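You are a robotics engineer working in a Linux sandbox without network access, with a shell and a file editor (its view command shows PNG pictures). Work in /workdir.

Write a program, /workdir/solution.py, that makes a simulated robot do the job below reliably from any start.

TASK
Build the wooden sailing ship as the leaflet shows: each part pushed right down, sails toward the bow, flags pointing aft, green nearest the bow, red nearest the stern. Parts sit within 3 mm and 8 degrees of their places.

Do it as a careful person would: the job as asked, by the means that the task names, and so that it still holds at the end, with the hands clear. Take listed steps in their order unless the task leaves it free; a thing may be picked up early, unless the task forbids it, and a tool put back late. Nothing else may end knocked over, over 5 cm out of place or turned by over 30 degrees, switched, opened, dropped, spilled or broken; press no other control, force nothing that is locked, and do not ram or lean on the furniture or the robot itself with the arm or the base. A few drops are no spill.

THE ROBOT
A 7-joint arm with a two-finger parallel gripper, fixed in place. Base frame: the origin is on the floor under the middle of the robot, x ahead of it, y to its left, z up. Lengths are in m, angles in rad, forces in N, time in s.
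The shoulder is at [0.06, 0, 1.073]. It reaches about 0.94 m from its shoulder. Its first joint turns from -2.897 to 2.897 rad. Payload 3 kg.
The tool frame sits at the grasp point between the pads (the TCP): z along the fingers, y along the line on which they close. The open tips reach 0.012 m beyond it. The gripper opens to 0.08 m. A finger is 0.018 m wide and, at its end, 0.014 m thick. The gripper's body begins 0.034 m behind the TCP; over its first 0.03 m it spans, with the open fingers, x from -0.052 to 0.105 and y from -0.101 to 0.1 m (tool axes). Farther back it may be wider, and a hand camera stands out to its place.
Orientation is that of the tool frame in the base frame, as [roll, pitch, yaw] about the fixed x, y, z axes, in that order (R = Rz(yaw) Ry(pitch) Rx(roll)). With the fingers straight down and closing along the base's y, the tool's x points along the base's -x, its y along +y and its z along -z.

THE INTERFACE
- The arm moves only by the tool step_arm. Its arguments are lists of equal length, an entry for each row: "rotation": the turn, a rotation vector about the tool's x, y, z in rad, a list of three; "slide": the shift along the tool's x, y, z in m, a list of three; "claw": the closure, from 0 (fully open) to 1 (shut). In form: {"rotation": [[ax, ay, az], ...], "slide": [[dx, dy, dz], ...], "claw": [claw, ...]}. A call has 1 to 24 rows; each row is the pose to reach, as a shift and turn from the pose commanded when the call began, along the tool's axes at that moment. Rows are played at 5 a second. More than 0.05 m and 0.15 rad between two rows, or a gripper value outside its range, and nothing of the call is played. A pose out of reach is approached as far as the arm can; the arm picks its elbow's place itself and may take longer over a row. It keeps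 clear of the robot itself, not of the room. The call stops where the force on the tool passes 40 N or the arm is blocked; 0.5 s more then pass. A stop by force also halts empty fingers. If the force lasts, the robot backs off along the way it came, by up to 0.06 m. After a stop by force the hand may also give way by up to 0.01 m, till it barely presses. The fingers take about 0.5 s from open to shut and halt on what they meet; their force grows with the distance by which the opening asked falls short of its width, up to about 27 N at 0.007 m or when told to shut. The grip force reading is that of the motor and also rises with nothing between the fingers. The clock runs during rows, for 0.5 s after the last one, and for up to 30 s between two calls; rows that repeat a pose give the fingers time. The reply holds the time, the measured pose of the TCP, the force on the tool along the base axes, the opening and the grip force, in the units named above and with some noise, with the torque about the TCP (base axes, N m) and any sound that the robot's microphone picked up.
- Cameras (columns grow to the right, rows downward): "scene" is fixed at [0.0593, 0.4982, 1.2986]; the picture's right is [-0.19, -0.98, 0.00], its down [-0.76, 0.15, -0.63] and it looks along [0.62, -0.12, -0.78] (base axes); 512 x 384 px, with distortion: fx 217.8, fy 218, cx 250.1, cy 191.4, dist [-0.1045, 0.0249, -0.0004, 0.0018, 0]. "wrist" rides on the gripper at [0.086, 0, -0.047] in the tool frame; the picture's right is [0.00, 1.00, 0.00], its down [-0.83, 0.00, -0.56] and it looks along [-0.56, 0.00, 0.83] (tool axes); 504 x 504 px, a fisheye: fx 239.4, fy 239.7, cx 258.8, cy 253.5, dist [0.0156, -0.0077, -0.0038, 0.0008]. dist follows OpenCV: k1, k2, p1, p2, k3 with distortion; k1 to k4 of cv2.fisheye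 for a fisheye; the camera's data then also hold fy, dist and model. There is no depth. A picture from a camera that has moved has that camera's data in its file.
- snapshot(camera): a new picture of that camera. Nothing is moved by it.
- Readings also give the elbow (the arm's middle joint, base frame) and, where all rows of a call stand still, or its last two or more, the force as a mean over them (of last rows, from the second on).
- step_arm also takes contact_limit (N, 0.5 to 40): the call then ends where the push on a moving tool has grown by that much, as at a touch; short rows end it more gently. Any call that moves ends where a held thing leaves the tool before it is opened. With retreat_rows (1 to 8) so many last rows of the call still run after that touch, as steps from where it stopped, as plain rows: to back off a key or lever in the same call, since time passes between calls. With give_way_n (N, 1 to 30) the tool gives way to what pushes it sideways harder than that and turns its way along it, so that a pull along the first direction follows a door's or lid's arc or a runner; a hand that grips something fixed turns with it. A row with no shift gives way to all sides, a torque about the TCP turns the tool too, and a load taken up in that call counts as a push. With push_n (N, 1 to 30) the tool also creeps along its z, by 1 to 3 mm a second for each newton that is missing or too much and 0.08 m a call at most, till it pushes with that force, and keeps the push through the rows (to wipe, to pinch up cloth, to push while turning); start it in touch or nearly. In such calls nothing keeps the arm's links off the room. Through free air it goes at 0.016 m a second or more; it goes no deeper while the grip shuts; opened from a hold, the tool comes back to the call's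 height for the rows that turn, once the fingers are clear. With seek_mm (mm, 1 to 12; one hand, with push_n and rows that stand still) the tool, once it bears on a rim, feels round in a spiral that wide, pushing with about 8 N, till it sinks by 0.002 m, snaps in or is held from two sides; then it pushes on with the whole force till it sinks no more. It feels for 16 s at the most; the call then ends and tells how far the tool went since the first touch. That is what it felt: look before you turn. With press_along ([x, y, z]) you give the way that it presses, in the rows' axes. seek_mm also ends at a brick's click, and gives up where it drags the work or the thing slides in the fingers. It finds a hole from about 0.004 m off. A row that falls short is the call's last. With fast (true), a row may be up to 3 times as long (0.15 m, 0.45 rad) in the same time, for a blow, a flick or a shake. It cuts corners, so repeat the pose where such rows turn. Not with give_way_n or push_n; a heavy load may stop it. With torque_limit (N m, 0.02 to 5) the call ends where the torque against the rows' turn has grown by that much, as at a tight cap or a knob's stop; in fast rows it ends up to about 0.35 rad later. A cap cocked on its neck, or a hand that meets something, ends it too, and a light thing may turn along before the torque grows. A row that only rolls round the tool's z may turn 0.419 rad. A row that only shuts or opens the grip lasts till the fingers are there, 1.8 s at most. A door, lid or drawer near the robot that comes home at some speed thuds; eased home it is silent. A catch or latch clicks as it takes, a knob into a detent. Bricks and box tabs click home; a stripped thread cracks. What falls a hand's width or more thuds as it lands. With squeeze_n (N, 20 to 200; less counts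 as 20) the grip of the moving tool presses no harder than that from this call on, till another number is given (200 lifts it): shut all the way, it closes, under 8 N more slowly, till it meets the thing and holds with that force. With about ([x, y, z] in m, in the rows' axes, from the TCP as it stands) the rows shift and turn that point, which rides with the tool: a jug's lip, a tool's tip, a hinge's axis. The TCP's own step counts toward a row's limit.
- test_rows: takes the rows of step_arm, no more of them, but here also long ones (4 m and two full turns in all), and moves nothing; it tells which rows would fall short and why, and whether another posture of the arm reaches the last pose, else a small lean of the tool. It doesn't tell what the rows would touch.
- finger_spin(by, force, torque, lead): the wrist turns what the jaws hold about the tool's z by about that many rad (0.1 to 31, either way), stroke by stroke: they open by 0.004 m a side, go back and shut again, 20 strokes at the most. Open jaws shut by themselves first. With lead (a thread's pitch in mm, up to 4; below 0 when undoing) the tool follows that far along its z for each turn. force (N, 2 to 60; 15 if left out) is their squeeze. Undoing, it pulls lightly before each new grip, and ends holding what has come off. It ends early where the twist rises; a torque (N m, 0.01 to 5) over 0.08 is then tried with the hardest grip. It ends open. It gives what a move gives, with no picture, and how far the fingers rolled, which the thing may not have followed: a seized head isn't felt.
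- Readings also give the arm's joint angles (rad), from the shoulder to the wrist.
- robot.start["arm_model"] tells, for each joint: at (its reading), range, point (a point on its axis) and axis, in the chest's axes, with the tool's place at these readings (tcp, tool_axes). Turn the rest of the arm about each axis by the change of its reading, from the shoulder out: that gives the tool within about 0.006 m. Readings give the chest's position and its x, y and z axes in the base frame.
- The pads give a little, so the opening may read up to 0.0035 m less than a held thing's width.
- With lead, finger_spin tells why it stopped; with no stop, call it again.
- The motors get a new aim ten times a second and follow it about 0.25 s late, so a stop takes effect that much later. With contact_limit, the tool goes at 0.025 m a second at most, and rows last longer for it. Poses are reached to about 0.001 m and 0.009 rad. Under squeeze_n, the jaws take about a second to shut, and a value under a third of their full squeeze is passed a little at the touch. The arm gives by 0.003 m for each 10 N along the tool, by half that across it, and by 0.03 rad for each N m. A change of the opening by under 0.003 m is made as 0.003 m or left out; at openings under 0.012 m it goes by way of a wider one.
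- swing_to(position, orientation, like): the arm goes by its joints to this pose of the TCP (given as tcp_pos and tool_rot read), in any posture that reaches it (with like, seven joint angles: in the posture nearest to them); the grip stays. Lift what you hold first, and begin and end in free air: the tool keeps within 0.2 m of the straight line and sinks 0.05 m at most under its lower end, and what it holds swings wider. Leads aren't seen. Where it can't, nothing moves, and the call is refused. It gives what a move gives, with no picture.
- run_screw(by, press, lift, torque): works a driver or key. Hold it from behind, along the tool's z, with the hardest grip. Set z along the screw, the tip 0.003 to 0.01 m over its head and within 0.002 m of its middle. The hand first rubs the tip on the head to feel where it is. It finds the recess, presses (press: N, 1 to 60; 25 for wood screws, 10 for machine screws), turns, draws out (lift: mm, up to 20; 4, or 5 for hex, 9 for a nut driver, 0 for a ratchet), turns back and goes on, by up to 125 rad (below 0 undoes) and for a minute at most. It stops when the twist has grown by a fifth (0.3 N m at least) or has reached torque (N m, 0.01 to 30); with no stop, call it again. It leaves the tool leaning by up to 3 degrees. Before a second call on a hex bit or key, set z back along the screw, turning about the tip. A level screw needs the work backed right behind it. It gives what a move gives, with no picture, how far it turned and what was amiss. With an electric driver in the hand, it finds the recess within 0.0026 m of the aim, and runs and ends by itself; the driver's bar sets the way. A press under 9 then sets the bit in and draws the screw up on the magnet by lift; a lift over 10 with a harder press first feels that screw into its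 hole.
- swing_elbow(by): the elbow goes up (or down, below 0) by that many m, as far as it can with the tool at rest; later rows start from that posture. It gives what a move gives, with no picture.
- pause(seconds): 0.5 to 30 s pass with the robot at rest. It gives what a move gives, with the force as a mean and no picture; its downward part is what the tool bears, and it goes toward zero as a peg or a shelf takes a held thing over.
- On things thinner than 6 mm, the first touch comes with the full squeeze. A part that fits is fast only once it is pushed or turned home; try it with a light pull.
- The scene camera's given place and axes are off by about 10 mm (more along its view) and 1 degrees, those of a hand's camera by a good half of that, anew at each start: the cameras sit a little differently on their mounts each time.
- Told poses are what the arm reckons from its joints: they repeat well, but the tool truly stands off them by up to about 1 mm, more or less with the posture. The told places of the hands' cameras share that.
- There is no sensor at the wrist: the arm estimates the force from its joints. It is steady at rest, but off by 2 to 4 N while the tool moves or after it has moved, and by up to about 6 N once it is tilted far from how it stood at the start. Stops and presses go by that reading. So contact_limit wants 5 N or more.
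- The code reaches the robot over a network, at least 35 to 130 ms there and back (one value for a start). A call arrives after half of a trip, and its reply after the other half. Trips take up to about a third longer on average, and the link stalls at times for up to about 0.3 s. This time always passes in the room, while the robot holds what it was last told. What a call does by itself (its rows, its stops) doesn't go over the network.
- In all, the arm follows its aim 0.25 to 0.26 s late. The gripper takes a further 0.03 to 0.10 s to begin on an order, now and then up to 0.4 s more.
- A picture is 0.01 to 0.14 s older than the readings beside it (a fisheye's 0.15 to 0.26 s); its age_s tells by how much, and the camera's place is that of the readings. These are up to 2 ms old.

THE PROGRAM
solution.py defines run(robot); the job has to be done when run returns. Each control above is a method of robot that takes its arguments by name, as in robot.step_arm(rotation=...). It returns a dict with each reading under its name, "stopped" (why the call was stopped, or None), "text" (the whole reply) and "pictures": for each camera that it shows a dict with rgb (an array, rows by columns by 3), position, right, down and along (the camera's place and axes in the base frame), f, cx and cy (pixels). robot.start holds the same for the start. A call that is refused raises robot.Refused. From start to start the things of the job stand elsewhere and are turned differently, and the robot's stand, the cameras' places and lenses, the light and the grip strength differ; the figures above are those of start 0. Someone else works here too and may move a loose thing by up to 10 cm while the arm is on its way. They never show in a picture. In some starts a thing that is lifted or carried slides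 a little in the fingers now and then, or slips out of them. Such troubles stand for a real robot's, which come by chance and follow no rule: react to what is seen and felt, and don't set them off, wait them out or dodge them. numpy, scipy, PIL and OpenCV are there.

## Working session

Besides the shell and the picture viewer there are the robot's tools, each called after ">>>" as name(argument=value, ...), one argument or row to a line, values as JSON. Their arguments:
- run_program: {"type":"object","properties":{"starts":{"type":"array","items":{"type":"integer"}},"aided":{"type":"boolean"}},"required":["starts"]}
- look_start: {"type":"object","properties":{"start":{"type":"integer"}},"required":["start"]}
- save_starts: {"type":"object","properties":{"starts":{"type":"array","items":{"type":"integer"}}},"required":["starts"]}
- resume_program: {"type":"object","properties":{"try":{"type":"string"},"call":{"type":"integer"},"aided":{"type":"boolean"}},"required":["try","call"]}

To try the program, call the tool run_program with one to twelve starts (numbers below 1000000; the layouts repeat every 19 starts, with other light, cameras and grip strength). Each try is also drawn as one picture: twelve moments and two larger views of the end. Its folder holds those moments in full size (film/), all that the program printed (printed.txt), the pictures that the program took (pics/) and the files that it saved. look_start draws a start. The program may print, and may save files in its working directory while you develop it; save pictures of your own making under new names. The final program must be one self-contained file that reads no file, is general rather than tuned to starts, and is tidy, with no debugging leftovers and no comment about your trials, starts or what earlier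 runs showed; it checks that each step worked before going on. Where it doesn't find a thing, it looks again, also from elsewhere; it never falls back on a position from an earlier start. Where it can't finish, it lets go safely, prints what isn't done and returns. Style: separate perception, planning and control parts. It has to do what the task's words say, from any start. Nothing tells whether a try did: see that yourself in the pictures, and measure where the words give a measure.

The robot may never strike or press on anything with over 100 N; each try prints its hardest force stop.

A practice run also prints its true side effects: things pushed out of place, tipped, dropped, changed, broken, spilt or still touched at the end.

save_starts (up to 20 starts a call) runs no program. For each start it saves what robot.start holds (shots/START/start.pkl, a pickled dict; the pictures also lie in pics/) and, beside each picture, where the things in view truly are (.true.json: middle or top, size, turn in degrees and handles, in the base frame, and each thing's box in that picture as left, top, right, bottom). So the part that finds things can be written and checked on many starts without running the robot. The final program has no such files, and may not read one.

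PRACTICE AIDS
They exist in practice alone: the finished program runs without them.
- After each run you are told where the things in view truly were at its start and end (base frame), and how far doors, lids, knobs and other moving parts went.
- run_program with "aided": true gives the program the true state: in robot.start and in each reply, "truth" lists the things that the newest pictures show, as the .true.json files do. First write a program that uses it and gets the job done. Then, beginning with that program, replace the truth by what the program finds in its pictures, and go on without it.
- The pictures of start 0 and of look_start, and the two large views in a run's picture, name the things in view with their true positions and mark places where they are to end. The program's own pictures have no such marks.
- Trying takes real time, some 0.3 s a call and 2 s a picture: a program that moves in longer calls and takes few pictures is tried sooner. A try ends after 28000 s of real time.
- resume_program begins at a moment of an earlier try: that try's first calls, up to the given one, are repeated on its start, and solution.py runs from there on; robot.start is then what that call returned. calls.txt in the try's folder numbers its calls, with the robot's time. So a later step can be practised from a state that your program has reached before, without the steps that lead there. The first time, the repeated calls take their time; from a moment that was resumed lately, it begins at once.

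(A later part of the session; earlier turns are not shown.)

```bash
cd /workdir && sed -n 1960,2440p solution.py
```

```text
        self.kin, self.scene = kin, scene

    def seat_poses(self, seat):
        return [self.scene.hull.pose @ T for T in seat.poses]

    def seat_site(self, seat, grasps, without=()):
        return Site(self.kin, seat.kind, self.seat_poses(seat), grasps, self.scene.obstacles(without))

    def pick_site(self, thing, without=(), more=(), grasps=None):
        grasps = grasps_of(thing.kind) if grasps is None else grasps
        return Site(self.kin, thing.kind, [thing.pose], grasps, self.scene.obstacles([thing, *without], more))

    def tipping(self, thing, without=(), more=()):
        """The stance from which to tip over a sail that stands on its back, or None; its width is zero."""
        if not on_its_back(thing.kind, thing.pose):
            return None
        obstacles, (fallen, paths) = self.scene.obstacles([thing, *without], more), tipping_push(thing)
        fallen, stances = Body(thing.shape, fallen), []
        others = [other for other in self.scene.loose if other is not thing and other not in without]
        if apply(inverse(self.scene.bench), fallen.middle)[1] < 0.02 or any(fallen.clearance(other.skin).min() < 6 * MM for other in others):
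            return None
        for path in paths:
            grasps = Grasps(inverse(thing.pose) @ path, *np.zeros((2, len(path))))
            site = Site(self.kin, thing.kind, [thing.pose], grasps, obstacles)
            if np.isfinite(cost := site.costs(range(len(path))).max()):
                stances.append(site.stance(0))
                stances[-1].cost = cost + 0.5 * abs(thing.pose[:3, 2] @ path[0][:3, 1])
        return min(stances, key=lambda stance: stance.cost, default=None)

    def dragging(self, thing):
        """The best move that drags a part which cannot be taken toward the open."""
        best, grasps, obstacles = NO_MOVE, nips(thing), self.scene.obstacles([thing])
        start, nearby = self.pick_site(thing, grasps=grasps), obstacles.near(thing.middle, 0.2)
        for way in (length * level(angle) for angle in np.arange(0, 360, 30) * DEG for length in (0.05, 0.09)):
            bodies = [Body(thing.shape, shifted(thing.pose, share * way)) for share in (0.3, 0.65, 1)]
            if all(body.clearance(nearby).min(initial=1) > 0 for body in bodies):
                siting = self.siting(thing.kind, bodies[-1].middle, obstacles.floor_plan(0.04)[obstacles.cells(bodies[-1].middle)])
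                stance, cost = best_pick(start, 4 * siting, Site(self.kin, thing.kind, [bodies[-1].pose], grasps, obstacles), best.cost)
                best = Move(cost, thing, stance, drag=way) if stance else best
        return best

    def siting(self, kind, spots, room):
        """The cost of having a part lie at spots with this room to tall things: it is best in the open, well on the bench, in easy reach."""
        inward, reach = apply(inverse(self.scene.bench), spots)[..., 1], np.linalg.norm((spots - self.kin.shoulder)[..., :2], axis=-1)
        return ramp(room, 0.15, 0.06) + ramp(inward - kind.shape.radius, 0.08, 0.03) + ramp(abs(reach - 0.53), 0, 0.25)

    def finishing(self, kind, site=None):
        """For each grasp, the cost of putting the part into the seat at the site; with no site, of holding it upright."""
        return tilt_cost(grasps_of(kind).poses) if site is None else site.costs(range(len(site.grasps))).min(0)

    def impatience(self, kind):
        """Each detour that was made already makes a further one look dearer."""
        return 0.6 * self.scene.detours[kind] ** 2

    def values(self, kind, finishing):
        from_rest, by_rest = regrasp_values(kind, finishing)
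        return from_rest, by_rest + self.impatience(kind)

    def covering(self, thing):
        """The loose parts that lie over this one."""
        def lies_over(other):
            points = apply(other.pose, other.shape.rough)
            points = points[thing.clearance(points) > 1.5 * MM]
            return thing.hides(thing.middle - 5 * EZ, points).sum() > 2

        return [other for other in neighbours(thing, self.scene.loose, 0.0) if lies_over(other)]

    def in_the_way(self, move):
        """The loose parts that hinder the hand in the move."""
        tool, others = move.stance.tool, [other for other in self.scene.loose if other is not move.thing]
        shifts = np.outer(RISE, tool[2, :3])
        shifts = np.r_[shifts, shifts + move.stance.way @ tool[:3, :3]]
        rooms = [hand_room(apply(inverse(tool) @ other.pose, other.shape.rough), move.stance.width, shifts) for other in others]
        return [others[k] for k in np.argsort(rooms) if rooms[k] < 0.5]

    def best_move(self, pairs, without=(), more=(), limit=np.inf):
        """The cheapest way to begin with one of the pairs of a part and its seat; with no seat, the part is put aside."""
        def weigh(thing, seat, site, onward, then=None):
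            nonlocal best
            stance, cost = best_pick(site, onward + delays[seat], then, best.cost)
            if stance:
                best = Move(cost, thing, stance, seat, then is not None)

        best = NO_MOVE._replace(cost=limit)
        sites = {thing: self.pick_site(thing, without, more) for thing in dict(pairs)}
        delays = {seat: 0.4 * k for k, seat in enumerate(dict.fromkeys(seat for _, seat in pairs))}
        targets = {seat: seat and self.seat_site(seat, grasps_of(seat.kind), sites) for seat in delays}
        values = functools.cache(lambda kind, seat: self.values(kind, self.finishing(kind, targets[seat])))
        for thing, seat in pairs:
            if seat:
                weigh(thing, seat, sites[thing], 0.0, targets[seat])
        for thing, seat in pairs:
            if best.cost > MOVE_COST + 1 + delays[seat]:
                weigh(thing, seat, sites[thing], values(thing.kind, seat)[1])
                if stance := self.tipping(thing, without, more):
                    cost = stance.cost + values(thing.kind, seat)[0][leaning_rest(thing.kind)] + delays[seat] + MOVE_COST * (1 if seat else 2)
                    best = min(best, Move(cost, thing, stance, seat, False), key=lambda move: move.cost)
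        for thing, seat in pairs:
            if best.cost > MOVE_COST + 3 + delays[seat] and not racked(thing):
                grasps, rests, costs = makeshifts(thing)
                onward = (costs + values(thing.kind, seat)[0][rests]).min(1) + MOVE_COST + self.impatience(thing.kind)
                weigh(thing, seat, self.pick_site(thing, without, more, grasps), onward)
        return best if best.thing else NO_MOVE

    def next_move(self, pairs, depth=2):
        """The best move for one of the pairs, or one that puts aside a part which is in the way."""
        best = self.best_move([(thing, seat) for thing, seat in pairs if not self.covering(thing)])
        for thing, seat in dict(pairs[::-1]).items():
            if depth and best.cost > 2 * MOVE_COST + 1:
                free = self.best_move([(thing, seat)], self.scene.loose, limit=best.cost - MOVE_COST)
                blockers = list(dict.fromkeys(self.covering(thing) + self.in_the_way(free))) if free.thing else []
                for blocker in blockers[:2]:
                    first = self.next_move([(blocker, None)], depth - 1)
                    cost = free.cost + first.cost + MOVE_COST * (len(blockers) - 1)
                    best = min(best, first._replace(cost=cost), key=lambda move: move.cost)
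        return best

    def move_toward(self, seats):
        """The best move toward filling one of the seats. At need it pulls a part from under another, or goes closer to things."""
        pairs = [(thing, seat) for seat in seats for thing in self.scene.loose if thing.kind is seat.kind]
        best, caution = NO_MOVE, 1.0
        for plan, self.scene.caution, risk in ((self.next_move, 1.0, 0), (self.next_move, 0.1, 6), (self.best_move, 1.0, 15), (self.best_move, 0.1, 20)):
            if best.cost > risk + 2 * MOVE_COST and (move := plan(pairs)).cost + risk < best.cost:
                best, caution = move._replace(cost=move.cost + risk), self.scene.caution
        self.scene.caution = caution
        return best

    def drag_out(self, things):
        """The best move that drags out one of the parts; at need the hand goes closer to things."""
        for self.scene.caution, thing in itertools.product((1.0, 0.1), things):
            if (move := self.dragging(thing)).thing:
                return move
        self.scene.caution = 1.0
        return NO_MOVE

    def precaution(self, seats):
        """A move that puts aside a part which would be hard to get at once these seats are filled."""
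        coming = self.scene.as_seated(seats)
        for thing in self.scene.loose:
            if any(np.linalg.norm((thing.middle - part.middle)[:2]) < 0.13 + part.shape.radius for part in coming):
                finishing = self.finishing(thing.kind)
                onward = np.minimum(finishing, regrasp_values(thing.kind, finishing)[1])
                later = best_pick(self.pick_site(thing, self.scene.loose, coming), onward)[1]
                if later > MOVE_COST + 1:
                    later = min(later, self.best_move([(thing, None)], self.scene.loose, coming, later).cost)
                    if self.best_move([(thing, None)], self.scene.loose, limit=later - 1.5).thing:
                        move = self.next_move([(thing, None)])
                        if move.thing:
                            return move
        return NO_MOVE

    def free_places(self, kind, obstacles, covered, hand):
        """A few good places on the bench for each heading, with their costs, for a part that covers these points.

        hand: the points of the hand that lays it there.
        """
        along = apply(inverse(self.scene.bench), self.scene.hull.middle)[0]
        grid = np.mgrid[along - 0.45:along + 0.45:0.01, 0.05:0.4:0.01, 0:1].reshape(3, -1).T
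        spots = apply(self.scene.bench, grid)
        low, siting = obstacles.floor_plan(MM), self.siting(kind, spots, obstacles.floor_plan(0.04)[obstacles.cells(spots)])
        siting += sum(ramp(np.linalg.norm((spots - place)[:, :2], axis=1), 0.14, 0.07) for place in self.scene.cleared)
        heights = cv2.dilate(obstacles.heights, np.ones((5, 5)))
        covered, hand = thinned(covered * (1, 1, 0), 8 * MM), thinned(hand[hand[:, 2] < 0.12], 0.025)
        for R in (turn(EZ * yaw * DEG) for yaw in range(0, 360, 30)):
            room = low[obstacles.cells(spots[:, None] + covered @ R.T)].min(1)
            costs = siting + ramp(room, 0.035, 0.016) + 20 * (room < 8 * MM)
            ranks = costs + 5 * (heights[obstacles.cells(spots[:, None] + hand @ R.T)] > BENCH_Z + hand[:, 2] - 4 * MM).any(1)
            for _ in range(6):
                best = ranks.argmin()
                yield pose(R, spots[best]), costs[best]
                ranks[np.linalg.norm(spots - spots[best], axis=1) < 0.06] = np.inf

    def releases(self, kind, grasp, from_rest):
        """A few good ways to let the held part go: its pose over the bench, its rest and the cost; and the grasps that they take."""
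        if by_flap(kind, grasp)[0]:
            return [(on_hub_edge(grasp), leaning_rest(kind), 0)], rolling_path(grasp).only([0, -1])
        heights, rests, costs = (table[0] for table in lay_options(kind, grasp))
        totals = np.minimum(costs, 30) + np.minimum(from_rest[rests], 20) * (1 + self.scene.detours[kind] / 4)
        leans = {*np.argsort(totals)[:2], *(np.argmin(totals + weight * tilt_cost(LEANING)) for weight in (1, 3, 10, 1000))}
        return [(pose(LEANING[k, :3, :3] @ grasp.poses[0, :3, :3].T, heights[k] * EZ), rests[k], totals[k] - tilt_cost(LEANING[k]))
                for k in leans], grasp

    def lay_down(self, kind, grasp, seat=None):
        """The stance in which to lay the held part on the bench, and the pose to which it should come; it is meant for the seat."""
        finishing = self.finishing(kind, seat and self.seat_site(seat, grasps_of(kind)))
        from_rest, by_rest = self.values(kind, finishing)
        releases, grasps = self.releases(kind, grasp, from_rest)
        coming = self.scene.as_seated(itertools.chain(*STEPS) if seat is None else [])
        crowd, options = self.scene.obstacles(more=coming), []
        for at, rest, cost in releases:
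            fallen = shifted(toppled(kind, at, kind.rests[rest][0]), -BENCH_Z * EZ)
            poses = pose(None, -apply(fallen, kind.centre) * (1, 1, 0)) @ [shifted(at, 0.1 * MM * EZ), fallen]
            covered, hand = spread_over(poses, kind.shape.rough), spread_over(poses[0] @ grasps.poses, PALM.rough)
            for place, siting in self.free_places(kind, crowd, np.concatenate(covered), np.concatenate(hand)):
                options.append((*place @ poses, rest, cost + siting))
        site = Site(self.kin, kind, [at for at, *_ in options], grasps, self.scene.obstacles())
        costs = site.costs(range(len(grasps))).max(1) + [cost for *_, cost in options]
        best, least = (None, None), np.inf
        for k in np.argsort(costs)[:40]:
            if costs[k] < least - 0.3:
                _, fallen, rest, _ = options[k]
                thing = Thing(kind, squared(kind, fallen))
                onward = best_pick(self.pick_site(thing, more=coming), np.minimum(finishing, by_rest), limit=from_rest[rest] + 4)[1]
                if stance := self.tipping(thing, more=coming):
                    onward = min(onward, stance.cost + MOVE_COST + from_rest[leaning_rest(kind)])
                cost = costs[k] + np.clip(np.nan_to_num(onward - min(from_rest[rest], 20)), 0, 5)
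                if cost < least:
                    best, least = (site.stances[k, 0], thing.pose), cost
        return best


# =============================================================================
# Control: the arm
# =============================================================================

class Trouble(Exception):
    """Something did not go as planned."""


class FellShort(Trouble):
    """The arm did not come to where it was sent."""


class Stuck(Exception):
    """The job cannot be finished."""


class Arm:
    """Moves the tool. Rows count from the commanded pose, which is therefore kept track of as aim."""

    FULL_OPENING = 0.08
    FAST, STEADY, GENTLE, SLOW = 0.045, 0.02, 0.01, 0.005  # lengths of rows

    def __init__(self, robot):
        self.robot = robot
        self.read(robot.start)
        self.aim, self.closure = self.tool, 1 - min(self.opening / self.FULL_OPENING, 1)
        self.mount = inverse(self.tool) @ camera_pose(robot.start["pictures"]["wrist"])
        self.loaded = False

    def read(self, reply):
        self.tool = pose(Rotation.from_euler("xyz", reply["tool_rot"]).as_matrix(), reply["tcp_pos"])
        self.joints, self.opening = np.array(reply["joint angles"]), reply["gripper_width"]
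        self.force = np.linalg.norm(reply["force"])

    def order(self, control, **arguments):
        try:
            reply = control(**arguments)
        except self.robot.Refused as refusal:
            raise Trouble("the robot refused a move") from refusal
        self.read(reply)
        return reply

    def play(self, poses, **options):
        """Goes through the poses; tells whether it came to the last one without being stopped."""
        for first in range(0, len(poses), 20):
            some = np.array(poses[first:first + 20])
            rows = inverse(self.aim) @ some
            reply = self.order(self.robot.step_arm, rotation=turn_vector(rows[:, :3, :3]).tolist(), slide=rows[:, :3, 3].tolist(),
                               claw=[self.closure] * len(rows), **options)
            short = "out of reach" in reply["text"]
            self.aim = self.tool if reply["stopped"] or short else some[-1]
            if self.loaded and self.empty:
                self.loaded = False
                raise Trouble("the part slipped out of the fingers")
            if short and self.misses(10 * MM, poses[-1]):
                raise FellShort("the arm fell short")
            if reply["stopped"] or short:
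                return not reply["stopped"]
        return True

    @property
    def empty(self):
        return self.opening < 0.4 * MM

    def rows(self, poses, step):
        """Evenly spaced rows from the commanded pose through these poses."""
        poses = [self.aim, *poses]
        times = np.cumsum([0] + [max(apart / step, angle / 0.135) + 1e-6 for apart, angle in map(gap, poses, poses[1:])])
        places = np.interp(np.linspace(0, times[-1], int(times[-1]) + 2)[1:], times, np.arange(len(poses)))
        return [between(poses[k], poses[k + 1], place - k) for place in places for k in [min(int(place), len(poses) - 2)]]

    def follow(self, poses, step):
        """Moves through free air along the poses and comes to rest."""
        if not self.play(self.rows(poses, step) + [poses[-1]] * (2 if step > self.STEADY else 1)):
            raise Trouble("the arm was stopped on its way")
        if self.misses(3 * MM) and self.force > 10:
            self.play(self.rows([shifted(self.tool, 0.02 * EZ)], self.GENTLE))
            raise Trouble("the hand met something")
        if self.misses(6 * MM):
            self.play([self.aim] * 3)
        if self.misses(3 * MM):
            far, self.aim = self.misses(10 * MM), self.tool
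            if far:
                raise FellShort("the arm fell short")

    def misses(self, limit, goal=None):
        apart, angle = gap(self.aim if goal is None else goal, self.tool)
        return max(apart, 0.12 * angle) > limit

    def corrected(self, goal):
        """The pose to command so that the tool truly comes to a goal nearby."""
        return goal @ inverse(self.tool) @ self.aim

    def move(self, goal, step=STEADY):
        self.follow([self.corrected(goal)], step)

    def feel(self, poses, force, step=SLOW):
        """Moves slowly through the poses, but stops where it meets this force; tells whether it came to the last."""
        return self.play(self.rows([self.corrected(at) for at in poses], step), contact_limit=force)

    def creep(self, goal):
        """Moves in among things, where it should touch nothing."""
        if not self.feel([goal], 9, self.STEADY) and gap(self.tool, goal)[0] > 2 * MM:
            self.move(shifted(self.tool, 0.01 * EZ), self.GENTLE)
            raise Trouble("something is in the way")

    def ease_off(self):
        """Stops pushing."""
        self.play([self.tool] * 2)

    def set_opening(self, width):
        """The fingers go to this width with the next move."""
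        self.closure = 1 - min(width / self.FULL_OPENING, 1)

    def open(self, width):
        self.loaded = False
        self.set_opening(width)
        self.play([self.aim] * 2)

    def shut(self):
        self.set_opening(0)
        self.play([self.aim] * 3)

    def raise_elbow(self):
        self.order(self.robot.swing_elbow, by=0.2)
        self.aim = self.tool

    def look(self):
        reply = self.robot.snapshot(camera="wrist")
        picture = reply["pictures"]["wrist"]
        self.tool = camera_pose(picture) @ inverse(self.mount)
        return View(picture, self.tool, self.opening)


# =============================================================================
# Control: going places and looking
# =============================================================================

class Scout:
    """Takes the hand over the things on the bench, and keeps the scene up to date with what the camera shows."""

    def __init__(self, arm, kin, scene):
        self.arm, self.kin, self.scene = arm, kin, scene
        self.rng = np.random.default_rng(0)
        self.hold = None
        self.suspects = []  # places near which a thing has gone missing

    def travel(self, goal):
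        """Takes the hand to the goal, or as near above it as is safe; tells whether that is within reach."""
        arm, obstacles = self.arm, self.scene.obstacles(more=self.scene.as_seated(self.scene.ever_filled))
        for _ in range(3):
            poses = route(self.kin, obstacles, arm.aim, arm.joints, goal, self.hold and self.hold.body())
            if poses is None:
                return False
            try:
                if gap(poses[0], arm.aim)[0] > 2 * MM:
                    arm.move(poses[0])
                if self.kin.elbow_sag(arm.joints) > 0.02:
                    arm.raise_elbow()
                arm.follow(poses, arm.FAST)
                return True
            except FellShort:
                arm.raise_elbow()
        return False

    def look(self):
        view = self.arm.look()
        if self.hold:
            self.hold.follow(view)
        return view

    def tour(self, goals):
        return [self.look() for goal in goals if self.travel(goal)]

    def camera_at(self, eye, yaw, dip):
        """The tool's pose in which the camera is at the eye and looks toward yaw, down by dip."""
        along, right = level(yaw) * np.cos(dip) - EZ * np.sin(dip), level(yaw + np.pi / 2)
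        return pose(np.array([right, np.cross(along, right), along]).T, eye) @ inverse(self.arm.mount)

    def within_reach(self, eye, reach=0.68):
        outward = (eye - self.kin.shoulder) * (1, 1, 0)
        return eye - unit(outward) * max(0, np.linalg.norm(outward) - reach)

    def both_sides(self, tool):
        """Views from either side of a pose of the tool, or from the pose itself where those are out of reach."""
        side = 0.04 * unit(tool[:3, 1] * (1, 1, 0))
        side *= np.sign((self.arm.tool[:3, 3] - tool[:3, 3]) @ side) or 1
        views = self.tour([shifted(tool, side), shifted(tool, -side)])
        return views if len(views) == 2 else views + self.tour([tool])

    def aimed_at(self, centre, eye, yaw):
        """The tool's pose for a view of the centre from the eye, or from as near to there as the arm reaches."""
        eyes = [self.within_reach(eye, reach) for reach in np.arange(0.72, 0.45, -0.03)]
        dips = [np.arctan2(eye[2] - BENCH_Z, (centre - eye) @ level(yaw)) for eye in eyes]
        tools = [self.camera_at(eye, yaw, np.clip(dip, 48 * DEG, 80 * DEG)) for eye, dip in zip(eyes, dips)]
        return tools[self.kin.solve(tools, margin=0.2)[1].argmax()]

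    def around(self, centre, height=0.21):
        """Views of a place from all sides."""
        yaw = heading(centre - self.kin.shoulder)
        places = [(-0.14, 0), (-0.05, 0.12), (0.08, 0.08), (0, 0), (0.08, -0.08), (-0.05, -0.12)]
        return self.tour(self.aimed_at(centre, (*centre[:2], BENCH_Z + height) + turn(EZ * yaw) @ (x, y, 0), yaw) for x, y in places)

    def overview(self, angles):
        """Views from high above, in these directions from the robot."""
        angles = sorted(angles, reverse=heading(self.arm.tool[:3, 3]) > np.mean(angles))
        return self.tour(self.camera_at(0.42 * level(angle) + 1.13 * EZ, angle, 68 * DEG) for angle in angles)

    def find_ship(self):
        """Finds the bench and the hull, and from the hull how the camera sits on the hand."""
        scene = self.scene
        for angles in ((0, 40, 80), (100, 60, 20, -20), (-40, 10, 50, 120)):
            views = self.overview(np.multiply(angles, DEG))
            scene.bench = find_bench(views, self.rng)
            scene.hull = find_hull(views, scene.bench, self.rng)
            if scene.hull:
                along, across, _ = apply(inverse(scene.bench), scene.hull.pose[:3, 3])
                scene.fixtures = [Thing(LEAFLET, scene.bench @ pose(None, (along + x, across + 0.11, 0))) for x in (-0.2, 0.2)]
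                View.mount_error = np.eye(4)
                support = calibrate_on(scene.hull, self.tour(self.hull_viewpoints()), self.rng)
                if support > 0.6:
                    return
        raise Stuck("the hull was not found")

    def hull_viewpoints(self):
        for yaw, dip, x in ((-90, 65, -0.03), (-45, 75, 0.02), (0, 56, -0.03), (0, 80, 0.04), (45, 75, -0.07), (90, 65, 0), (135, 60, 0), (180, 55, 0)):
            yaw, dip = heading(self.scene.bench[:3, 1]) + yaw * DEG, dip * DEG
            eye = apply(self.scene.hull.pose, (x, 0, 0.076)) - 0.19 * (level(yaw) * np.cos(dip) - EZ * np.sin(dip))
            yield self.camera_at(eye, yaw, dip)

    def sweep(self, shift=0.0):
        """Views of the whole work place, in three rows along the bench."""
        bench = self.scene.bench
        middle, facing = apply(inverse(bench), self.scene.hull.middle)[0], heading(bench[:3, 1])
        places = middle + shift + np.linspace(0.48, -0.48, 7) * (np.sign(apply(inverse(bench), self.arm.tool[:3, 3])[0] - middle) or 1)
        goals = []
        for across, height, dip in ((0.26, 0.28, 66), (0.11, 0.28, 66), (-0.04, 0.23, 56)):
            for eye in (self.within_reach(apply(bench, (along, across, height))) for along in places):
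                goals.append(self.camera_at(eye, facing + np.clip(heading(eye) - facing, -0.5, 0.5) / 2, dip * DEG))
            places = places[::-1]
        return self.tour(goals)

    def survey(self):
        """Finds everything on the bench."""
        scene = self.scene
        self.find_ship()
        views = self.sweep()
        self.follow_ship(nearest_views(views, scene.hull.middle, 4))
        leaflet = find_leaflet(views, scene.bench, scene.hull, self.rng)
        scene.fixtures = [leaflet] if leaflet else scene.fixtures
        volume = self.discover(views, apply(scene.bench, (apply(inverse(scene.bench), scene.hull.middle)[0], 0.26, 0)), (0.66, 0.33))
        scene.clutter = find_clutter(volume, scene.things)

    def discover(self, views, centre, reach, on_deck=False):
        """Looks for the things that are lacking, so far to either side of the centre, along and across the bench."""
        scene = self.scene
        middle = apply(inverse(scene.bench), centre)[:2]
        low, high = np.maximum(middle - reach, (-9, -0.066)), np.maximum(middle + reach, (-9, 0.1))
        volume = Volume(scene.bench, (*low, 0), (*high, 0.3 if on_deck else 0.15), views, [] if on_deck else scene.ship)
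        for thing in scene.things:
            volume.erase(thing)
        found = find_things(volume, scene.lacking(), views, scene.things, self.rng)
        for thing in found:
            if thing.kind in PARTS:
                thing.pose = squared(thing.kind, refitted(thing, nearest_views(views, thing.middle, 6), scene.things + found).pose)
        scene.add(found)
        return volume

    def search(self, centre):
        """Looks round a place for what has been moved or has fallen."""
```

```bash
cd /workdir && sed -n 2440,2889p solution.py
```

```text
        """Looks round a place for what has been moved or has fallen."""
        views = self.around(centre)
        self.audit(views, centre)
        if np.linalg.norm((self.scene.hull.middle - centre)[:2]) < 0.3 and self.follow_ship(views):
            self.audit_seats(views)
        self.suspects = [place for place in self.suspects if np.linalg.norm((place - centre)[:2]) > 0.06]
        for on_deck in (False, True):
            if self.scene.lacking() and (not on_deck or self.scene.hull.clearance(np.array([[*centre[:2], BENCH_Z + 0.05]]))[0] < 0.12):
                self.discover(views, centre, (0.18, 0.18), on_deck)

    def search_suspects(self):
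        for _ in range(len(self.suspects)):
            if self.suspects:
                self.search(self.suspects.pop())

    def search_everywhere(self):
        scene = self.scene
        views = self.sweep(self.rng.uniform(-0.08, 0.08))
        self.audit(views, scene.hull.middle, np.inf)
        self.follow_ship(nearest_views(views, scene.hull.middle, 4))
        self.audit_seats(views)
        self.discover(views, apply(scene.bench, (apply(inverse(scene.bench), scene.hull.middle)[0], 0.26, 0)), (0.7, 0.33))

    def lose(self, thing):
        self.scene.remove(thing)
        self.suspects.append(thing.middle)

    def screens(self, view, thing):
        """Whatever may hide the thing in the view."""
        return [other for other in self.scene.things if other is not thing] + ([self.hold.body(view.tool)] if self.hold else [])

    def clear_views(self, thing, views, share=0.7):
        return [view for view in nearest_views(views, thing.middle, 4) if np.linalg.norm(view.eye - thing.middle) < 0.33
                and share_in_view(thing, view, neighbours(thing, self.screens(view, thing), 0.12)) > share]

    def sighting(self, thing, views, spread=(2 * MM,) * 3 + (0.05,) * 3, reaches=(5, 3, 2)):
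        """The thing as the views show it near where it is believed to be."""
        return settle(Thing(thing.kind, thing.pose), views, self.screens(views[-1], thing), reaches, spread)

    def audit(self, views, centre, reach=0.22):
        """Checks that the things near a place are still where they were; tells whether they all are."""
        present = np.linalg.norm((self.scene.hull.middle - centre)[:2]) > reach + 0.1 or self.follow_ship(views, False)
        for thing in self.scene.loose + self.scene.fixtures:
            if thing.kind is not LEAFLET and np.linalg.norm((thing.middle - centre)[:2]) < reach and (clear := self.clear_views(thing, views)):
                merit = self.sighting(thing, clear).merit
                if merit < 0.15:
                    self.lose(thing)
                    present = False
        return present

    def sits(self, part, views):
        """Whether the views agree with a part of the ship being in its place."""
        seen = self.sighting(part, views)
        apart, angle = gap(seen.pose, part.pose)
        return seen.merit > 0.13 and (seen.merit < 0.5 or apart < 7 * MM and angle < 12 * DEG)

    def audit_seats(self, views):
        """Checks which seats are filled, as far as the views show them. What bears a part that sits must sit too."""
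        scene, bearing, seats = self.scene, set(), list(itertools.chain(*STEPS))
        for seat in filter(scene.seated.get, seats[::-1]):
            part = scene.seated[seat]
            clear = [] if seat in bearing else self.clear_views(part, views)
            if seat in bearing or len(clear) > 1 and self.sits(part, clear):
                bearing.add(seat.base)
            elif len(clear) > 1:
                scene.unseat(seat)
                self.suspects.append(part.middle)
        for seat in seats:
            if seat not in scene.seated and scene.lacking()[seat.kind] and (seat.base is None or seat.base in scene.seated):
                for part in (Thing(seat.kind, scene.hull.pose @ T) for T in seat.poses):
                    least = 0.35 if seat in scene.ever_filled else 0.55
                    if (clear := self.clear_views(part, views, 0.4)) and self.sighting(part, clear).merit > least and self.sits(part, clear):
                        scene.fill(seat, part)
                        break

    def follow_ship(self, views, closely=True):
        """Tells whether the ship is still where it was, and finds it anew if not. Close views also refine its pose."""
        scene = self.scene
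        views = [view for view in views if share_in_view(scene.hull, view, []) > 0.4]
        if not views:
            return True
        hull = self.sighting(scene.hull, views, (2 * MM,) * 3 + (0.02,) * 3)
        apart, angle = gap(hull.pose, scene.hull.pose)
        if hull.merit < 0.3 or apart > 6 * MM:
            return self.find_ship_again()
        if closely:
            scene.move_ship(hull.pose)
        return True

    def find_ship_again(self):
        """Looks for the ship from high above; tells whether it has stayed where it was."""
        scene, before = self.scene, self.scene.hull.pose
        views = self.overview(heading(scene.hull.middle) + np.array([-25, 0, 25]) * DEG)
        rough = find_hull(views, scene.bench, self.rng, before)
        tried = []
        for start in [before] + [rough.pose] * bool(rough):
            for _ in range(2):
                scene.move_ship(start)
                tried.append(self.sighting(scene.hull, views, (0.01,) * 3 + (0.05,) * 3, (8, 5, 3, 2)))
                start = tried[-1].pose
        hull = max(tried, key=lambda thing: thing.merit)
        scene.move_ship(hull.pose if hull.merit > 0.35 else before)
        if hull.merit <= 0.35:
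            raise Trouble("the hull is not to be seen")
        apart, angle = gap(hull.pose, before)
        return apart < 6 * MM and angle < 2 * DEG


# =============================================================================
# Control: the job
# =============================================================================

class Builder:
    ABOVE = 35 * MM  # how far over a part the hand has a last look
    MISSES = np.array([(0, 0), (0, 0), (1, 0), (-1, 0), (2, 0), (-2, 0), (0, 1), (0, -1)]) * 1.2 * MM

    def __init__(self, robot):
        self.arm, self.scene, kin = Arm(robot), Scene(), Kinematics(robot.start)
        self.scout, self.planner = Scout(self.arm, kin, self.scene), Planner(kin, self.scene)
        self.prepared, self.uncovered, self.hunts = set(), [], 0
        self.passed_over = None  # the last part for which a close look called for another stance; once is enough

    def empty_seats(self):
        """The empty seats of the leaflet's first step that is not done."""
        return next(filter(None, ([seat for seat in seats if seat not in self.scene.seated] for seats in STEPS)), [])

    def build(self):
        scout = self.scout
        scout.survey()
        for _ in range(110):
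            try:
                if scout.hold:
                    self.lay_down()
                elif scout.suspects:
                    scout.search_suspects()
                elif self.empty_seats():
                    self.advance(self.empty_seats())
                elif self.inspect():
                    return
            except Trouble as trouble:
                self.recover()
        raise Stuck("too much went wrong")

    def advance(self, seats):
        """Makes one move toward filling the seats."""
        self.scene.caution = 1.0
        move = NO_MOVE if seats[0] in self.prepared else self.planner.precaution(seats)
        if not move.thing:
            self.prepared.update(seats)
            move = self.planner.move_toward(seats)
        if move.thing:
            self.make(move)
        else:
            self.hunt(seats)

    def hunt(self, seats):
        """Goes after a part that is lacking or cannot be taken: looks at it anew, drags it out, lifts fallen sails, searches the bench."""
        scene, scout = self.scene, self.scout
        self.hunts += 1
        if self.hunts > 10:
            raise Stuck("a part could not be found or taken")
        scene.doubted = [thing for thing in scene.loose if any(thing.kind is seat.kind for seat in seats)]
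        fallen = [thing for thing in scene.loose if thing.kind in SAILS and thing.pose[2, 2] < 0.98 and thing not in self.uncovered]
        if scene.doubted and self.hunts % 5 == 1:
            for thing in scene.doubted:
                scout.lose(thing)
        elif self.hunts % 5 and (move := self.planner.drag_out(scene.doubted)).thing:
            self.make(move)
        elif self.hunts > 1 and (move := self.planner.next_move([(thing, None) for thing in fallen])).thing:
            scout.suspects.append(move.thing.middle)
            self.make(move)
        else:
            scene.failures.clear()
            scout.search_everywhere()

    def inspect(self):
        """Looks the finished ship over; tells whether all its parts are in their places."""
        views = self.scout.around(self.scene.hull.middle, 0.3)
        self.scout.follow_ship(views)
        self.scout.audit_seats(views)
        return not self.empty_seats()

    def recover(self):
        arm, scout = self.arm, self.scout
        self.prepared.clear()
        if scout.hold and not arm.loaded:
            scout.hold = None
            scout.suspects.append(arm.tool[:3, 3])

    def leave(self):
        """Puts down what the hand still holds and takes the hand away."""
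        with contextlib.suppress(Trouble, Stuck):
            if self.scout.hold:
                self.lay_down()
        with contextlib.suppress(Trouble):
            self.scout.travel(self.scout.camera_at(0.42 * level(heading(self.arm.tool[:3, 3])) + 1.13 * EZ, heading(self.arm.tool[:3, 3]), 68 * DEG))

    def make(self, move):
        with self.attempt(move.stance):
            stance, views = self.approach(move)
            if stance is None:
                return
            if move.drag is not None:
                return self.drag(move.thing, stance, move.drag)
            if stance.width == 0:
                return self.tip(move.thing, stance)
            self.take(move.thing, stance, views)
        if not move.seat:
            self.scene.cleared.append(move.thing.middle)
        hold = self.scout.hold
        for _ in range(4):
            stance = move.seat and hold.square and self.planner.seat_site(move.seat, hold.grasp).stance(0)
            if not stance or not (move.direct or stance.cost < MOVE_COST):
                break
            with self.attempt(stance):
                if self.insert(move.seat, stance):
                    return
        self.lay_down(move.seat)

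    @contextlib.contextmanager
    def attempt(self, stance):
        """Notes the stance if things go wrong in it, so that another is chosen next time."""
        try:
            yield
        except Trouble:
            self.scene.failures.append(stance.tool)
            raise

    def approach(self, move):
        """Looks at the part from above. Returns the stance for it as it truly lies, None if the move is off, and the views."""
        thing, scout = move.thing, self.scout
        self.arm.set_opening(self.arm.FULL_OPENING)
        views = scout.both_sides(shifted(move.stance.tool, move.stance.way + 2 * self.ABOVE * EZ))
        if not views:
            raise Trouble("the part is out of reach")
        seen = refitted(thing, views, self.scene.things, scout.rng)
        if seen.merit < 0.3:
            scout.lose(thing)
            return None, views
        before, thing.pose = thing.pose, squared(thing.kind, seen.pose)
        apart, angle = gap(before, thing.pose)
        if not scout.audit(views, thing.middle) or apart > 6 * MM or angle > 12 * DEG:
            return None, views
        stance = self.planner.pick_site(thing, grasps=move.stance.grasp).stance(0)
        if stance and stance.cost < move.stance.cost + 1.5:
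            return stance, views
        if thing is self.passed_over and apart < 2.5 * MM:
            thing.pose = before
            return move.stance, views
        self.passed_over = thing
        return None, views

    def come_down(self, stance, goal):
        """Brings the hand over a pose near the stance, and down to it."""
        arm, kin = self.arm, self.scout.kin
        if not self.scout.travel(goal):
            raise Trouble("the place is out of reach")
        if self.scene.obstacles().link_room(kin.links(kin.solve([stance.tool], arm.joints, steps=8)[0]))[0] < -0.1:
            raise Trouble("the arm would touch something")
        if not arm.loaded:
            arm.set_opening(stance.width and stance.width + 2 * PAD_GAP)
        arm.creep(goal)

    def way_out(self, stance):
        return stance.way if stance.way.any() else self.ABOVE * EZ

    def withdraw(self, stance):
        self.arm.move(shifted(self.arm.tool, self.way_out(stance)), self.arm.GENTLE)

    def look_again(self, thing, views):
        """Adds a view of the part to the others and refines its pose; tells whether it is still there."""
        scout = self.scout
        views.append(self.arm.look())
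        if scout.clear_views(thing, views[-1:], 0.5) and scout.sighting(thing, views[-1:]).merit < 0.15:
            scout.lose(thing)
            return False
        seen = refitted(thing, views, self.scene.things)
        if gap(seen.pose, thing.pose)[0] < 3 * MM:
            thing.pose = squared(thing.kind, seen.pose)
        return True

    def take(self, thing, stance, views):
        arm, scene, scout = self.arm, self.scene, self.scout
        self.come_down(stance, shifted(stance.tool, self.way_out(stance)))
        if not self.look_again(thing, views):
            raise Trouble("the part is gone")
        goal = thing.pose @ stance.grasp.poses[0]
        arrived = arm.feel([goal], 8) or gap(arm.tool, goal)[0] < 2 * MM
        if arrived:
            arm.move(goal)
            arrived = self.look_again(thing, views)
        if arrived:
            arm.shut()
        if not arrived or arm.empty or arm.force > 15:
            arm.open(stance.width + 2 * PAD_GAP)
            self.withdraw(stance)
            raise Trouble("the fingers missed the part")
        scene.remove(thing)
        scout.hold, arm.loaded = Hold(thing, views[-1], arm.look(), scene.things), True
        arm.move(shifted(arm.tool, 0.02 * EZ), arm.SLOW)
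        arm.move(shifted(arm.tool, 0.02 * EZ), arm.GENTLE)
        view = arm.look()
        if abs(arm.opening - scout.hold.opening) > MM:
            scout.hold.pinch(view, scene.things)
        scout.hold.follow(view)

    def tip(self, sail, stance):
        """Tips over a sail that stands on its back, with the shut fingers."""
        fallen, paths = tipping_push(sail)
        path = min(paths, key=lambda path: gap(path[0], stance.tool)[1])
        self.come_down(stance, path[0])
        self.arm.feel(path[1:], 9)
        self.scene.failures.append(stance.tool)
        self.withdraw(stance)
        sail.pose = fallen
        self.confirm(sail)

    def drag(self, thing, stance, way):
        """Pulls a part over the bench by whatever the fingers get hold of; it has to be found anew after that."""
        arm = self.arm
        self.come_down(stance, shifted(stance.tool, self.way_out(stance)))
        self.scene.failures.append(stance.tool)
        if arm.feel([stance.tool], 8) or gap(arm.tool, stance.tool)[0] < 3 * MM:
            arm.shut()
            arm.feel([shifted(arm.tool, 2 * MM * EZ), shifted(arm.tool, way + 2 * MM * EZ)], 7)
            thing.pose = shifted(thing.pose, way)
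        self.let_go(stance)
        self.scout.lose(thing)

    def confirm(self, thing):
        """Looks whether a part has come to rest where it should."""
        scout = self.scout
        views = scout.both_sides(shifted(self.arm.tool, self.ABOVE * EZ))
        seen = refitted(thing, views, self.scene.things, scout.rng)
        if seen.merit < 0.5:
            scout.lose(thing)
        else:
            thing.pose = squared(thing.kind, seen.pose)

    def lay_down(self, seat=None):
        arm, scene, scout = self.arm, self.scene, self.scout
        hold = scout.hold
        scene.detours[hold.kind] += 1
        for last_try in (False, False, True):
            stance, rest = self.planner.lay_down(hold.kind, hold.grasp, seat)
            if stance is None:
                raise Stuck("there is no room to put a part down")
            scout.travel(shifted(stance.tool, self.ABOVE * EZ))
            if not scout.audit([scout.look()], rest[:3, 3]):
                scout.search_suspects()
            elif last_try or self.as_planned(stance):
                break
        with self.attempt(stance):
            self.come_down(stance, shifted(stance.tool, 0.015 * EZ))
        if by_flap(hold.kind, stance.grasp)[0]:
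            self.roll_over(stance)
        else:
            arm.feel([shifted(stance.tool, -0.5 * MM * EZ)], 5)
            self.let_go(stance)
        thing = Thing(hold.kind, rest)
        scene.add([thing])
        self.uncovered.append(thing)
        self.confirm(thing)

    def as_planned(self, stance):
        """Whether the part is still held as it was when the stance was planned."""
        apart, angle = gap(stance.grasp.poses[0], inverse(self.scout.hold.at))
        return apart < 1.5 * MM and angle < 3 * DEG

    def let_go(self, stance):
        self.arm.open(stance.width + 2 * PAD_GAP)
        self.scout.hold = None
        self.withdraw(stance)

    def roll_over(self, stance):
        """Sets a sail on the edge of its hub, and leads it over into its leaning rest."""
        arm, path = self.arm, rolling_path(stance.grasp)
        arm.feel([shifted(stance.tool, -1.5 * MM * EZ)], 5)
        for at, width in zip(path.poses[1:], path.widths[1:]):
            arm.open(width)
            arm.move(stance.part @ at, arm.SLOW)
        self.scout.hold = None
        self.withdraw(stance)

    def seat_goal(self, seat, place, views):
        """The tool's pose with the held part right down at its place in the hull's frame, going by what the seat is on."""
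        scene = self.scene
        base = scene.seated.get(seat.base, scene.hull)
        seen = Thing(base.kind, base.pose)
        spread = (1.5 * MM, 1.5 * MM, MM, 0.005, 0.005, 0.005) if seat.base else (MM, MM, 0.5 * MM, 0.001, 0.001, 0.01)
        support = fit(seen, views, neighbours(base, self.scout.screens(views[-1], base)), (4, 3, 2), spread)
        return (seen.pose @ inverse(base.pose) if support > 0.25 else np.eye(4)) @ scene.hull.pose @ place @ inverse(self.scout.hold.at)

    def insert(self, seat, stance):
        """Puts the held part into the seat. Returns False if things have changed so that it needs another stance."""
        arm, scene, scout = self.arm, self.scene, self.scout
        place = min(seat.poses, key=lambda T: gap(scene.hull.pose @ T, stance.part)[1])
        views = scout.both_sides(shifted(stance.tool, (seat.depth + self.ABOVE) * EZ))
        if not views or not scout.follow_ship(views) or not self.as_planned(stance):
            return False
        goal = self.seat_goal(seat, place, views)
        if max(scout.hold.merits[-3:]) < 0.35:
            raise Trouble("it is not clear how the part is held")
        self.come_down(stance, shifted(goal, (seat.depth + 0.009) * EZ))
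        sideways = unit(stance.tool[:3, 1] * (1, 1, 0))
        for miss in self.MISSES:
            view = scout.look()
            if not self.as_planned(stance):
                return False
            goal = self.seat_goal(seat, place, views + [view])
            if self.press(shifted(goal, miss[0] * np.cross(sideways, EZ) + miss[1] * sideways), seat.depth):
                break
            arm.move(shifted(goal, (seat.depth + 0.012) * EZ), arm.GENTLE)
        else:
            raise Trouble("the part does not go in")
        part = Thing(seat.kind, scene.hull.pose @ place)
        scene.fill(seat, part)
        self.hunts = 0
        self.let_go(stance)
        views = scout.both_sides(shifted(arm.tool, self.ABOVE * EZ))
        if views and scout.follow_ship(views) and not scout.sits(part, views):
            scout.suspects.append(part.middle)
        return True

    def press(self, goal, depth):
        """Lowers the part, and once it has entered pushes it right down; tells whether it went there."""
        arm, aim = self.arm, self.arm.corrected(goal)
        for height, gain in ((6.5, 0.8), (4.5, 0.5), (2.5, 0.33)):
            arm.follow([shifted(aim, (depth + height * MM) * EZ)], arm.STEADY)
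            aim = between(aim, arm.corrected(goal), gain)
        for force in (6, 14):
            arm.play(arm.rows([shifted(aim, -(2 + force / 2) * MM * EZ)], arm.SLOW), contact_limit=force)
            aim, short = arm.corrected(goal), arm.tool[2, 3] - goal[2, 3]
            if short < -(1 + force / 2) * MM:
                raise Trouble("the part has passed its seat")
            if short > depth - 0.6 * MM:
                break
        arm.ease_off()
        return short < 3 * MM


def run(robot):
    builder = Builder(robot)
    try:
        builder.build()
    except Stuck as reason:
        print(f"Stopped, as {reason}.")
    builder.leave()
    undone = [seat.name for seats in STEPS for seat in seats if seat not in builder.scene.seated]
    print("Not fitted: " + ", ".join(undone) if undone else "The ship is built.")
```

```bash
cd /workdir && grep -n "#DBG" src/l_job.py src/k_look.py | head -60; sed -n '/def build/,/too much went wrong/p' src/l_job.py; cat dev/dbg.py | head -80; awk 'length>135' solution.py | wc -l;  awk 'length>120' solution.py | wc -l; cat dev/ed.py
```

```text
src/l_job.py:23:        if not resume(self):  #DBG
src/l_job.py:27:                checkpoint(self)  #DBG
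src/l_job.py:37:                log("TROUBLE", trouble)  #DBG
src/l_job.py:96:        log("MOVE", desc(move.thing), "->", move.seat and move.seat.name, "direct" if move.direct else "", "%.1f" % move.cost, "w%.0f tilt %.0f" % (move.stance.width / MM, np.arccos(min(1, -move.stance.tool[2, 2])) / DEG))  #DBG
src/l_job.py:135:        log("  seen %.2f" % seen.merit, show(inverse(thing.pose) @ seen.pose), off_truth(seen))  #DBG
src/l_job.py:177:        log("  again %.2f" % seen.merit, show(inverse(thing.pose) @ seen.pose))  #DBG
src/l_job.py:195:            log("  miss", arrived, arm.opening, show(inverse(goal) @ arm.tool), arm.joints)  #DBG
src/l_job.py:207:        log("  held %.2f" % scout.hold.merits[-1], "square" if scout.hold.square else "askew", show(scout.hold.at @ stance.grasp.poses[0]), off_truth(scout.hold.body(arm.tool)))  #DBG
src/l_job.py:215:        log("  tipped", show(inverse(path[-1]) @ self.arm.tool), self.arm.reply["force"])  #DBG
src/l_job.py:228:            log("  nipped", arm.opening, arm.reply["force"])  #DBG
src/l_job.py:230:            log("  dragged", show(inverse(shifted(stance.tool, way)) @ self.arm.tool), arm.opening, arm.reply["force"])  #DBG
src/l_job.py:240:        log("  laid", desc(seen), "%.2f" % seen.merit, show(inverse(thing.pose) @ seen.pose), off_truth(seen))  #DBG
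src/l_job.py:285:        log("  rolling", show(inverse(stance.tool) @ arm.tool), arm.reply["force"], "tilt %.0f" % (np.arccos(-arm.tool[2, 2]) / DEG), off_truth(self.scout.hold.body(arm.tool)))  #DBG
src/l_job.py:289:            if DEV.get("film"): arm.look(); log("  roll", [(t["tilt"], t["centre"]) for t in DEV["truth"] if "sail" in t["name"] and np.linalg.norm(t["centre"] - stance.part[:3, 3]) < 0.08], arm.reply["force"] if "force" in arm.reply else "")  #DBG
src/l_job.py:300:        log("  base %.2f" % support, show(inverse(base.pose) @ seen.pose), "held %.2f" % self.scout.hold.merits[-1], off_truth(self.scout.hold.body(self.arm.tool)))  #DBG
src/l_job.py:330:        log("  SEATED", seat.name)  #DBG
src/l_job.py:341:            DEV["hover"] = DEV.get("hover", []) + [((arm.tool @ self.scout.hold.at - goal @ self.scout.hold.at)[:2, 3] / MM).round(1)]  #DBG
src/l_job.py:345:            log("  press", force, "short %.1f" % (short / MM), *DEV.pop("hover", []), ((arm.tool @ self.scout.hold.at - goal @ self.scout.hold.at)[:2, 3] / MM).round(1), arm.reply["force"])  #DBG
src/l_job.py:360:    finally:  #DBG
src/l_job.py:361:        checkpoint(builder)  #DBG
src/k_look.py:27:                    log("  elbow", arm.joints)  #DBG
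src/k_look.py:32:                log("  untangle", arm.joints)  #DBG
src/k_look.py:91:                log("hull %.2f" % support, show(scene.hull.pose), show(View.mount_error))  #DBG
src/k_look.py:138:        log("found", [desc(t) for t in found] if len(found) < 5 else len(found), "lacking", [k.name for k in scene.lacking()])  #DBG
src/k_look.py:143:        log("search", centre)  #DBG
src/k_look.py:188:                if merit < 0.35: log("  audit", desc(thing), "%.2f" % merit, len(clear), "%.2f" % np.linalg.norm(clear[0].eye - thing.middle))  #DBG
src/k_look.py:198:        log("  sits", desc(part), "%.2f" % seen.merit, len(views), show(inverse(part.pose) @ seen.pose), off_truth(part))  #DBG
src/k_look.py:210:                log("UNSEAT", seat.name)  #DBG
src/k_look.py:229:        if hull.merit < 0.45 or apart > 2 * MM: log("  hull %.2f" % hull.merit, closely, show(inverse(scene.hull.pose) @ hull.pose))  #DBG
src/k_look.py:248:        log("  hull again", ["%.2f" % t.merit for t in tried], show(inverse(before) @ hull.pose))  #DBG
    def build(self):
        scout = self.scout
        if not resume(self):  #DBG
          scout.survey()
        for _ in range(110):
            try:
                checkpoint(self)  #DBG
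                if scout.hold:
                    self.lay_down()
                elif scout.suspects:
                    scout.search_suspects()
                elif self.empty_seats():
                    self.advance(self.empty_seats())
                elif self.inspect():
                    return
            except Trouble as trouble:
                log("TROUBLE", trouble)  #DBG
                self.recover()
        raise Stuck("too much went wrong")

import resource, os, pickle, time, traceback
np.set_printoptions(suppress=True, linewidth=200)
DEV = dict(film=True, calls=0, pics=[], truth=[], states=[], clock=0.0, file=open("log.txt", "w"))


def show(T):
    return "[%s|%s]" % (" ".join("%.1f" % x for x in T[:3, 3] * 1e3), " ".join("%.1f" % x for x in turn_vector(T[:3, :3]) / DEG))


def log(*words):
    print("%4.0f c%d p%d" % (DEV["clock"], DEV["calls"], len(DEV["pics"])), *words, file=DEV["file"], flush=True)


def desc(f):
    a, r = np.degrees(np.arctan2(-f.pose[2, 0], f.pose[2, 2])), np.degrees(np.arcsin(np.clip(f.pose[2, 1], -1, 1)))
    return f.kind.name + ("" if abs(a) + abs(r) < 8 else " a%d r%d" % (a, r)) + "@%.0f,%.0f" % tuple(f.middle[:2] * 1e3)


def sound(reply):
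    DEV["clock"] = reply.get("time_s", DEV["clock"])
    for line in reply["text"].split("\n"):
        if any(w in line for w in ("sound", "heard", "short", "thud", "click")):
            log("  SAYS", line[:200])


def keep(arm, reply):
    DEV["truth"] = reply.get("truth") or []
    DEV["pics"].append(dict(call=DEV["calls"], tool=arm.tool, opening=arm.opening, truth=DEV["truth"], joints=arm.joints))


def off_truth(thing):
    same = [t for t in DEV["truth"] if thing.kind.name in t["name"]]
    if not same:
        return ""
    t = min(same, key=lambda t: np.linalg.norm(thing.middle - t["centre"]))
    if np.linalg.norm(thing.middle - t["centre"]) > 0.04:
        return "T?"
    return "T(%s) y%.0f t%s/%.0f" % (" ".join("%.0f" % x for x in (np.array(t["centre"]) - thing.middle) * 1e3), (t["yaw"] - heading(thing.pose[:3, 0]) / DEG + 180) % 360 - 180, t["tilt"], np.arccos(min(1, thing.pose[2, 2])) / DEG)


class Counted:
    def __init__(self, robot):
        self.robot, self.start, self.Refused = robot, robot.start, robot.Refused

    def __getattr__(self, name):
        def call(**kw):
            reply = getattr(self.robot, name)(**kw)
            DEV["calls"] += 1
            return reply
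        return call


def checkpoint(b):
    sc = b.scene
    if sc.hull is None:
        return
    pack = lambda things: [(t.kind.name, t.pose) for t in things]
    DEV["states"].append(dict(call=DEV["calls"], bench=sc.bench, hull=sc.hull.pose, things=pack(sc.fixtures + sc.loose), clutter=sc.clutter, failures=list(sc.failures),
                              seated={s.name: t.pose for s, t in sc.seated.items()}, mount_error=View.mount_error, mount=b.arm.mount, aim=b.arm.aim, closure=b.arm.closure,
                              suspects=list(b.scout.suspects), holding=bool(b.scout.hold)))
    pickle.dump(dict(states=DEV["states"], pics=DEV["pics"], start=DEV["start"]), open("state.pkl", "wb"))
    DEV.setdefault("t0", os.path.getmtime("state.pkl"))
    if os.path.getmtime("state.pkl") - DEV["t0"] > 60 * LIMIT and not DEV.get("over"):
        DEV["over"] = True
        raise Stuck("the practice time is over")


import fcntl


def gated(function):
    def call(*a, **k):
        while True:
            for n in range(3):
                f = open("/tmp/gate%d" % n, "w")
                try:
                    fcntl.flock(f, fcntl.LOCK_EX | fcntl.LOCK_NB)
                except OSError:
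19
103
def sub(f,a,b,n=1):
    p=f'/workdir/src/{f}.py' if '/' not in f else f
    s=open(p).read(); assert s.count(a)>=1,('missing',f,a[:80]); assert n!=1 or s.count(a)==1,('many',f,a[:80],s.count(a)); open(p,'w').write(s.replace(a,b))
def between(f,a,b,new):
    "replace from the start of a up to (not including) b; b None = end of file"
    p=f'/workdir/src/{f}.py' if '/' not in f else f
    s=open(p).read(); assert s.count(a)==1,('start',f,a,s.count(a)); i=s.index(a); j=len(s) if b is None else s.index(b,i+1); open(p,'w').write(s[:i]+new+s[j:])
```

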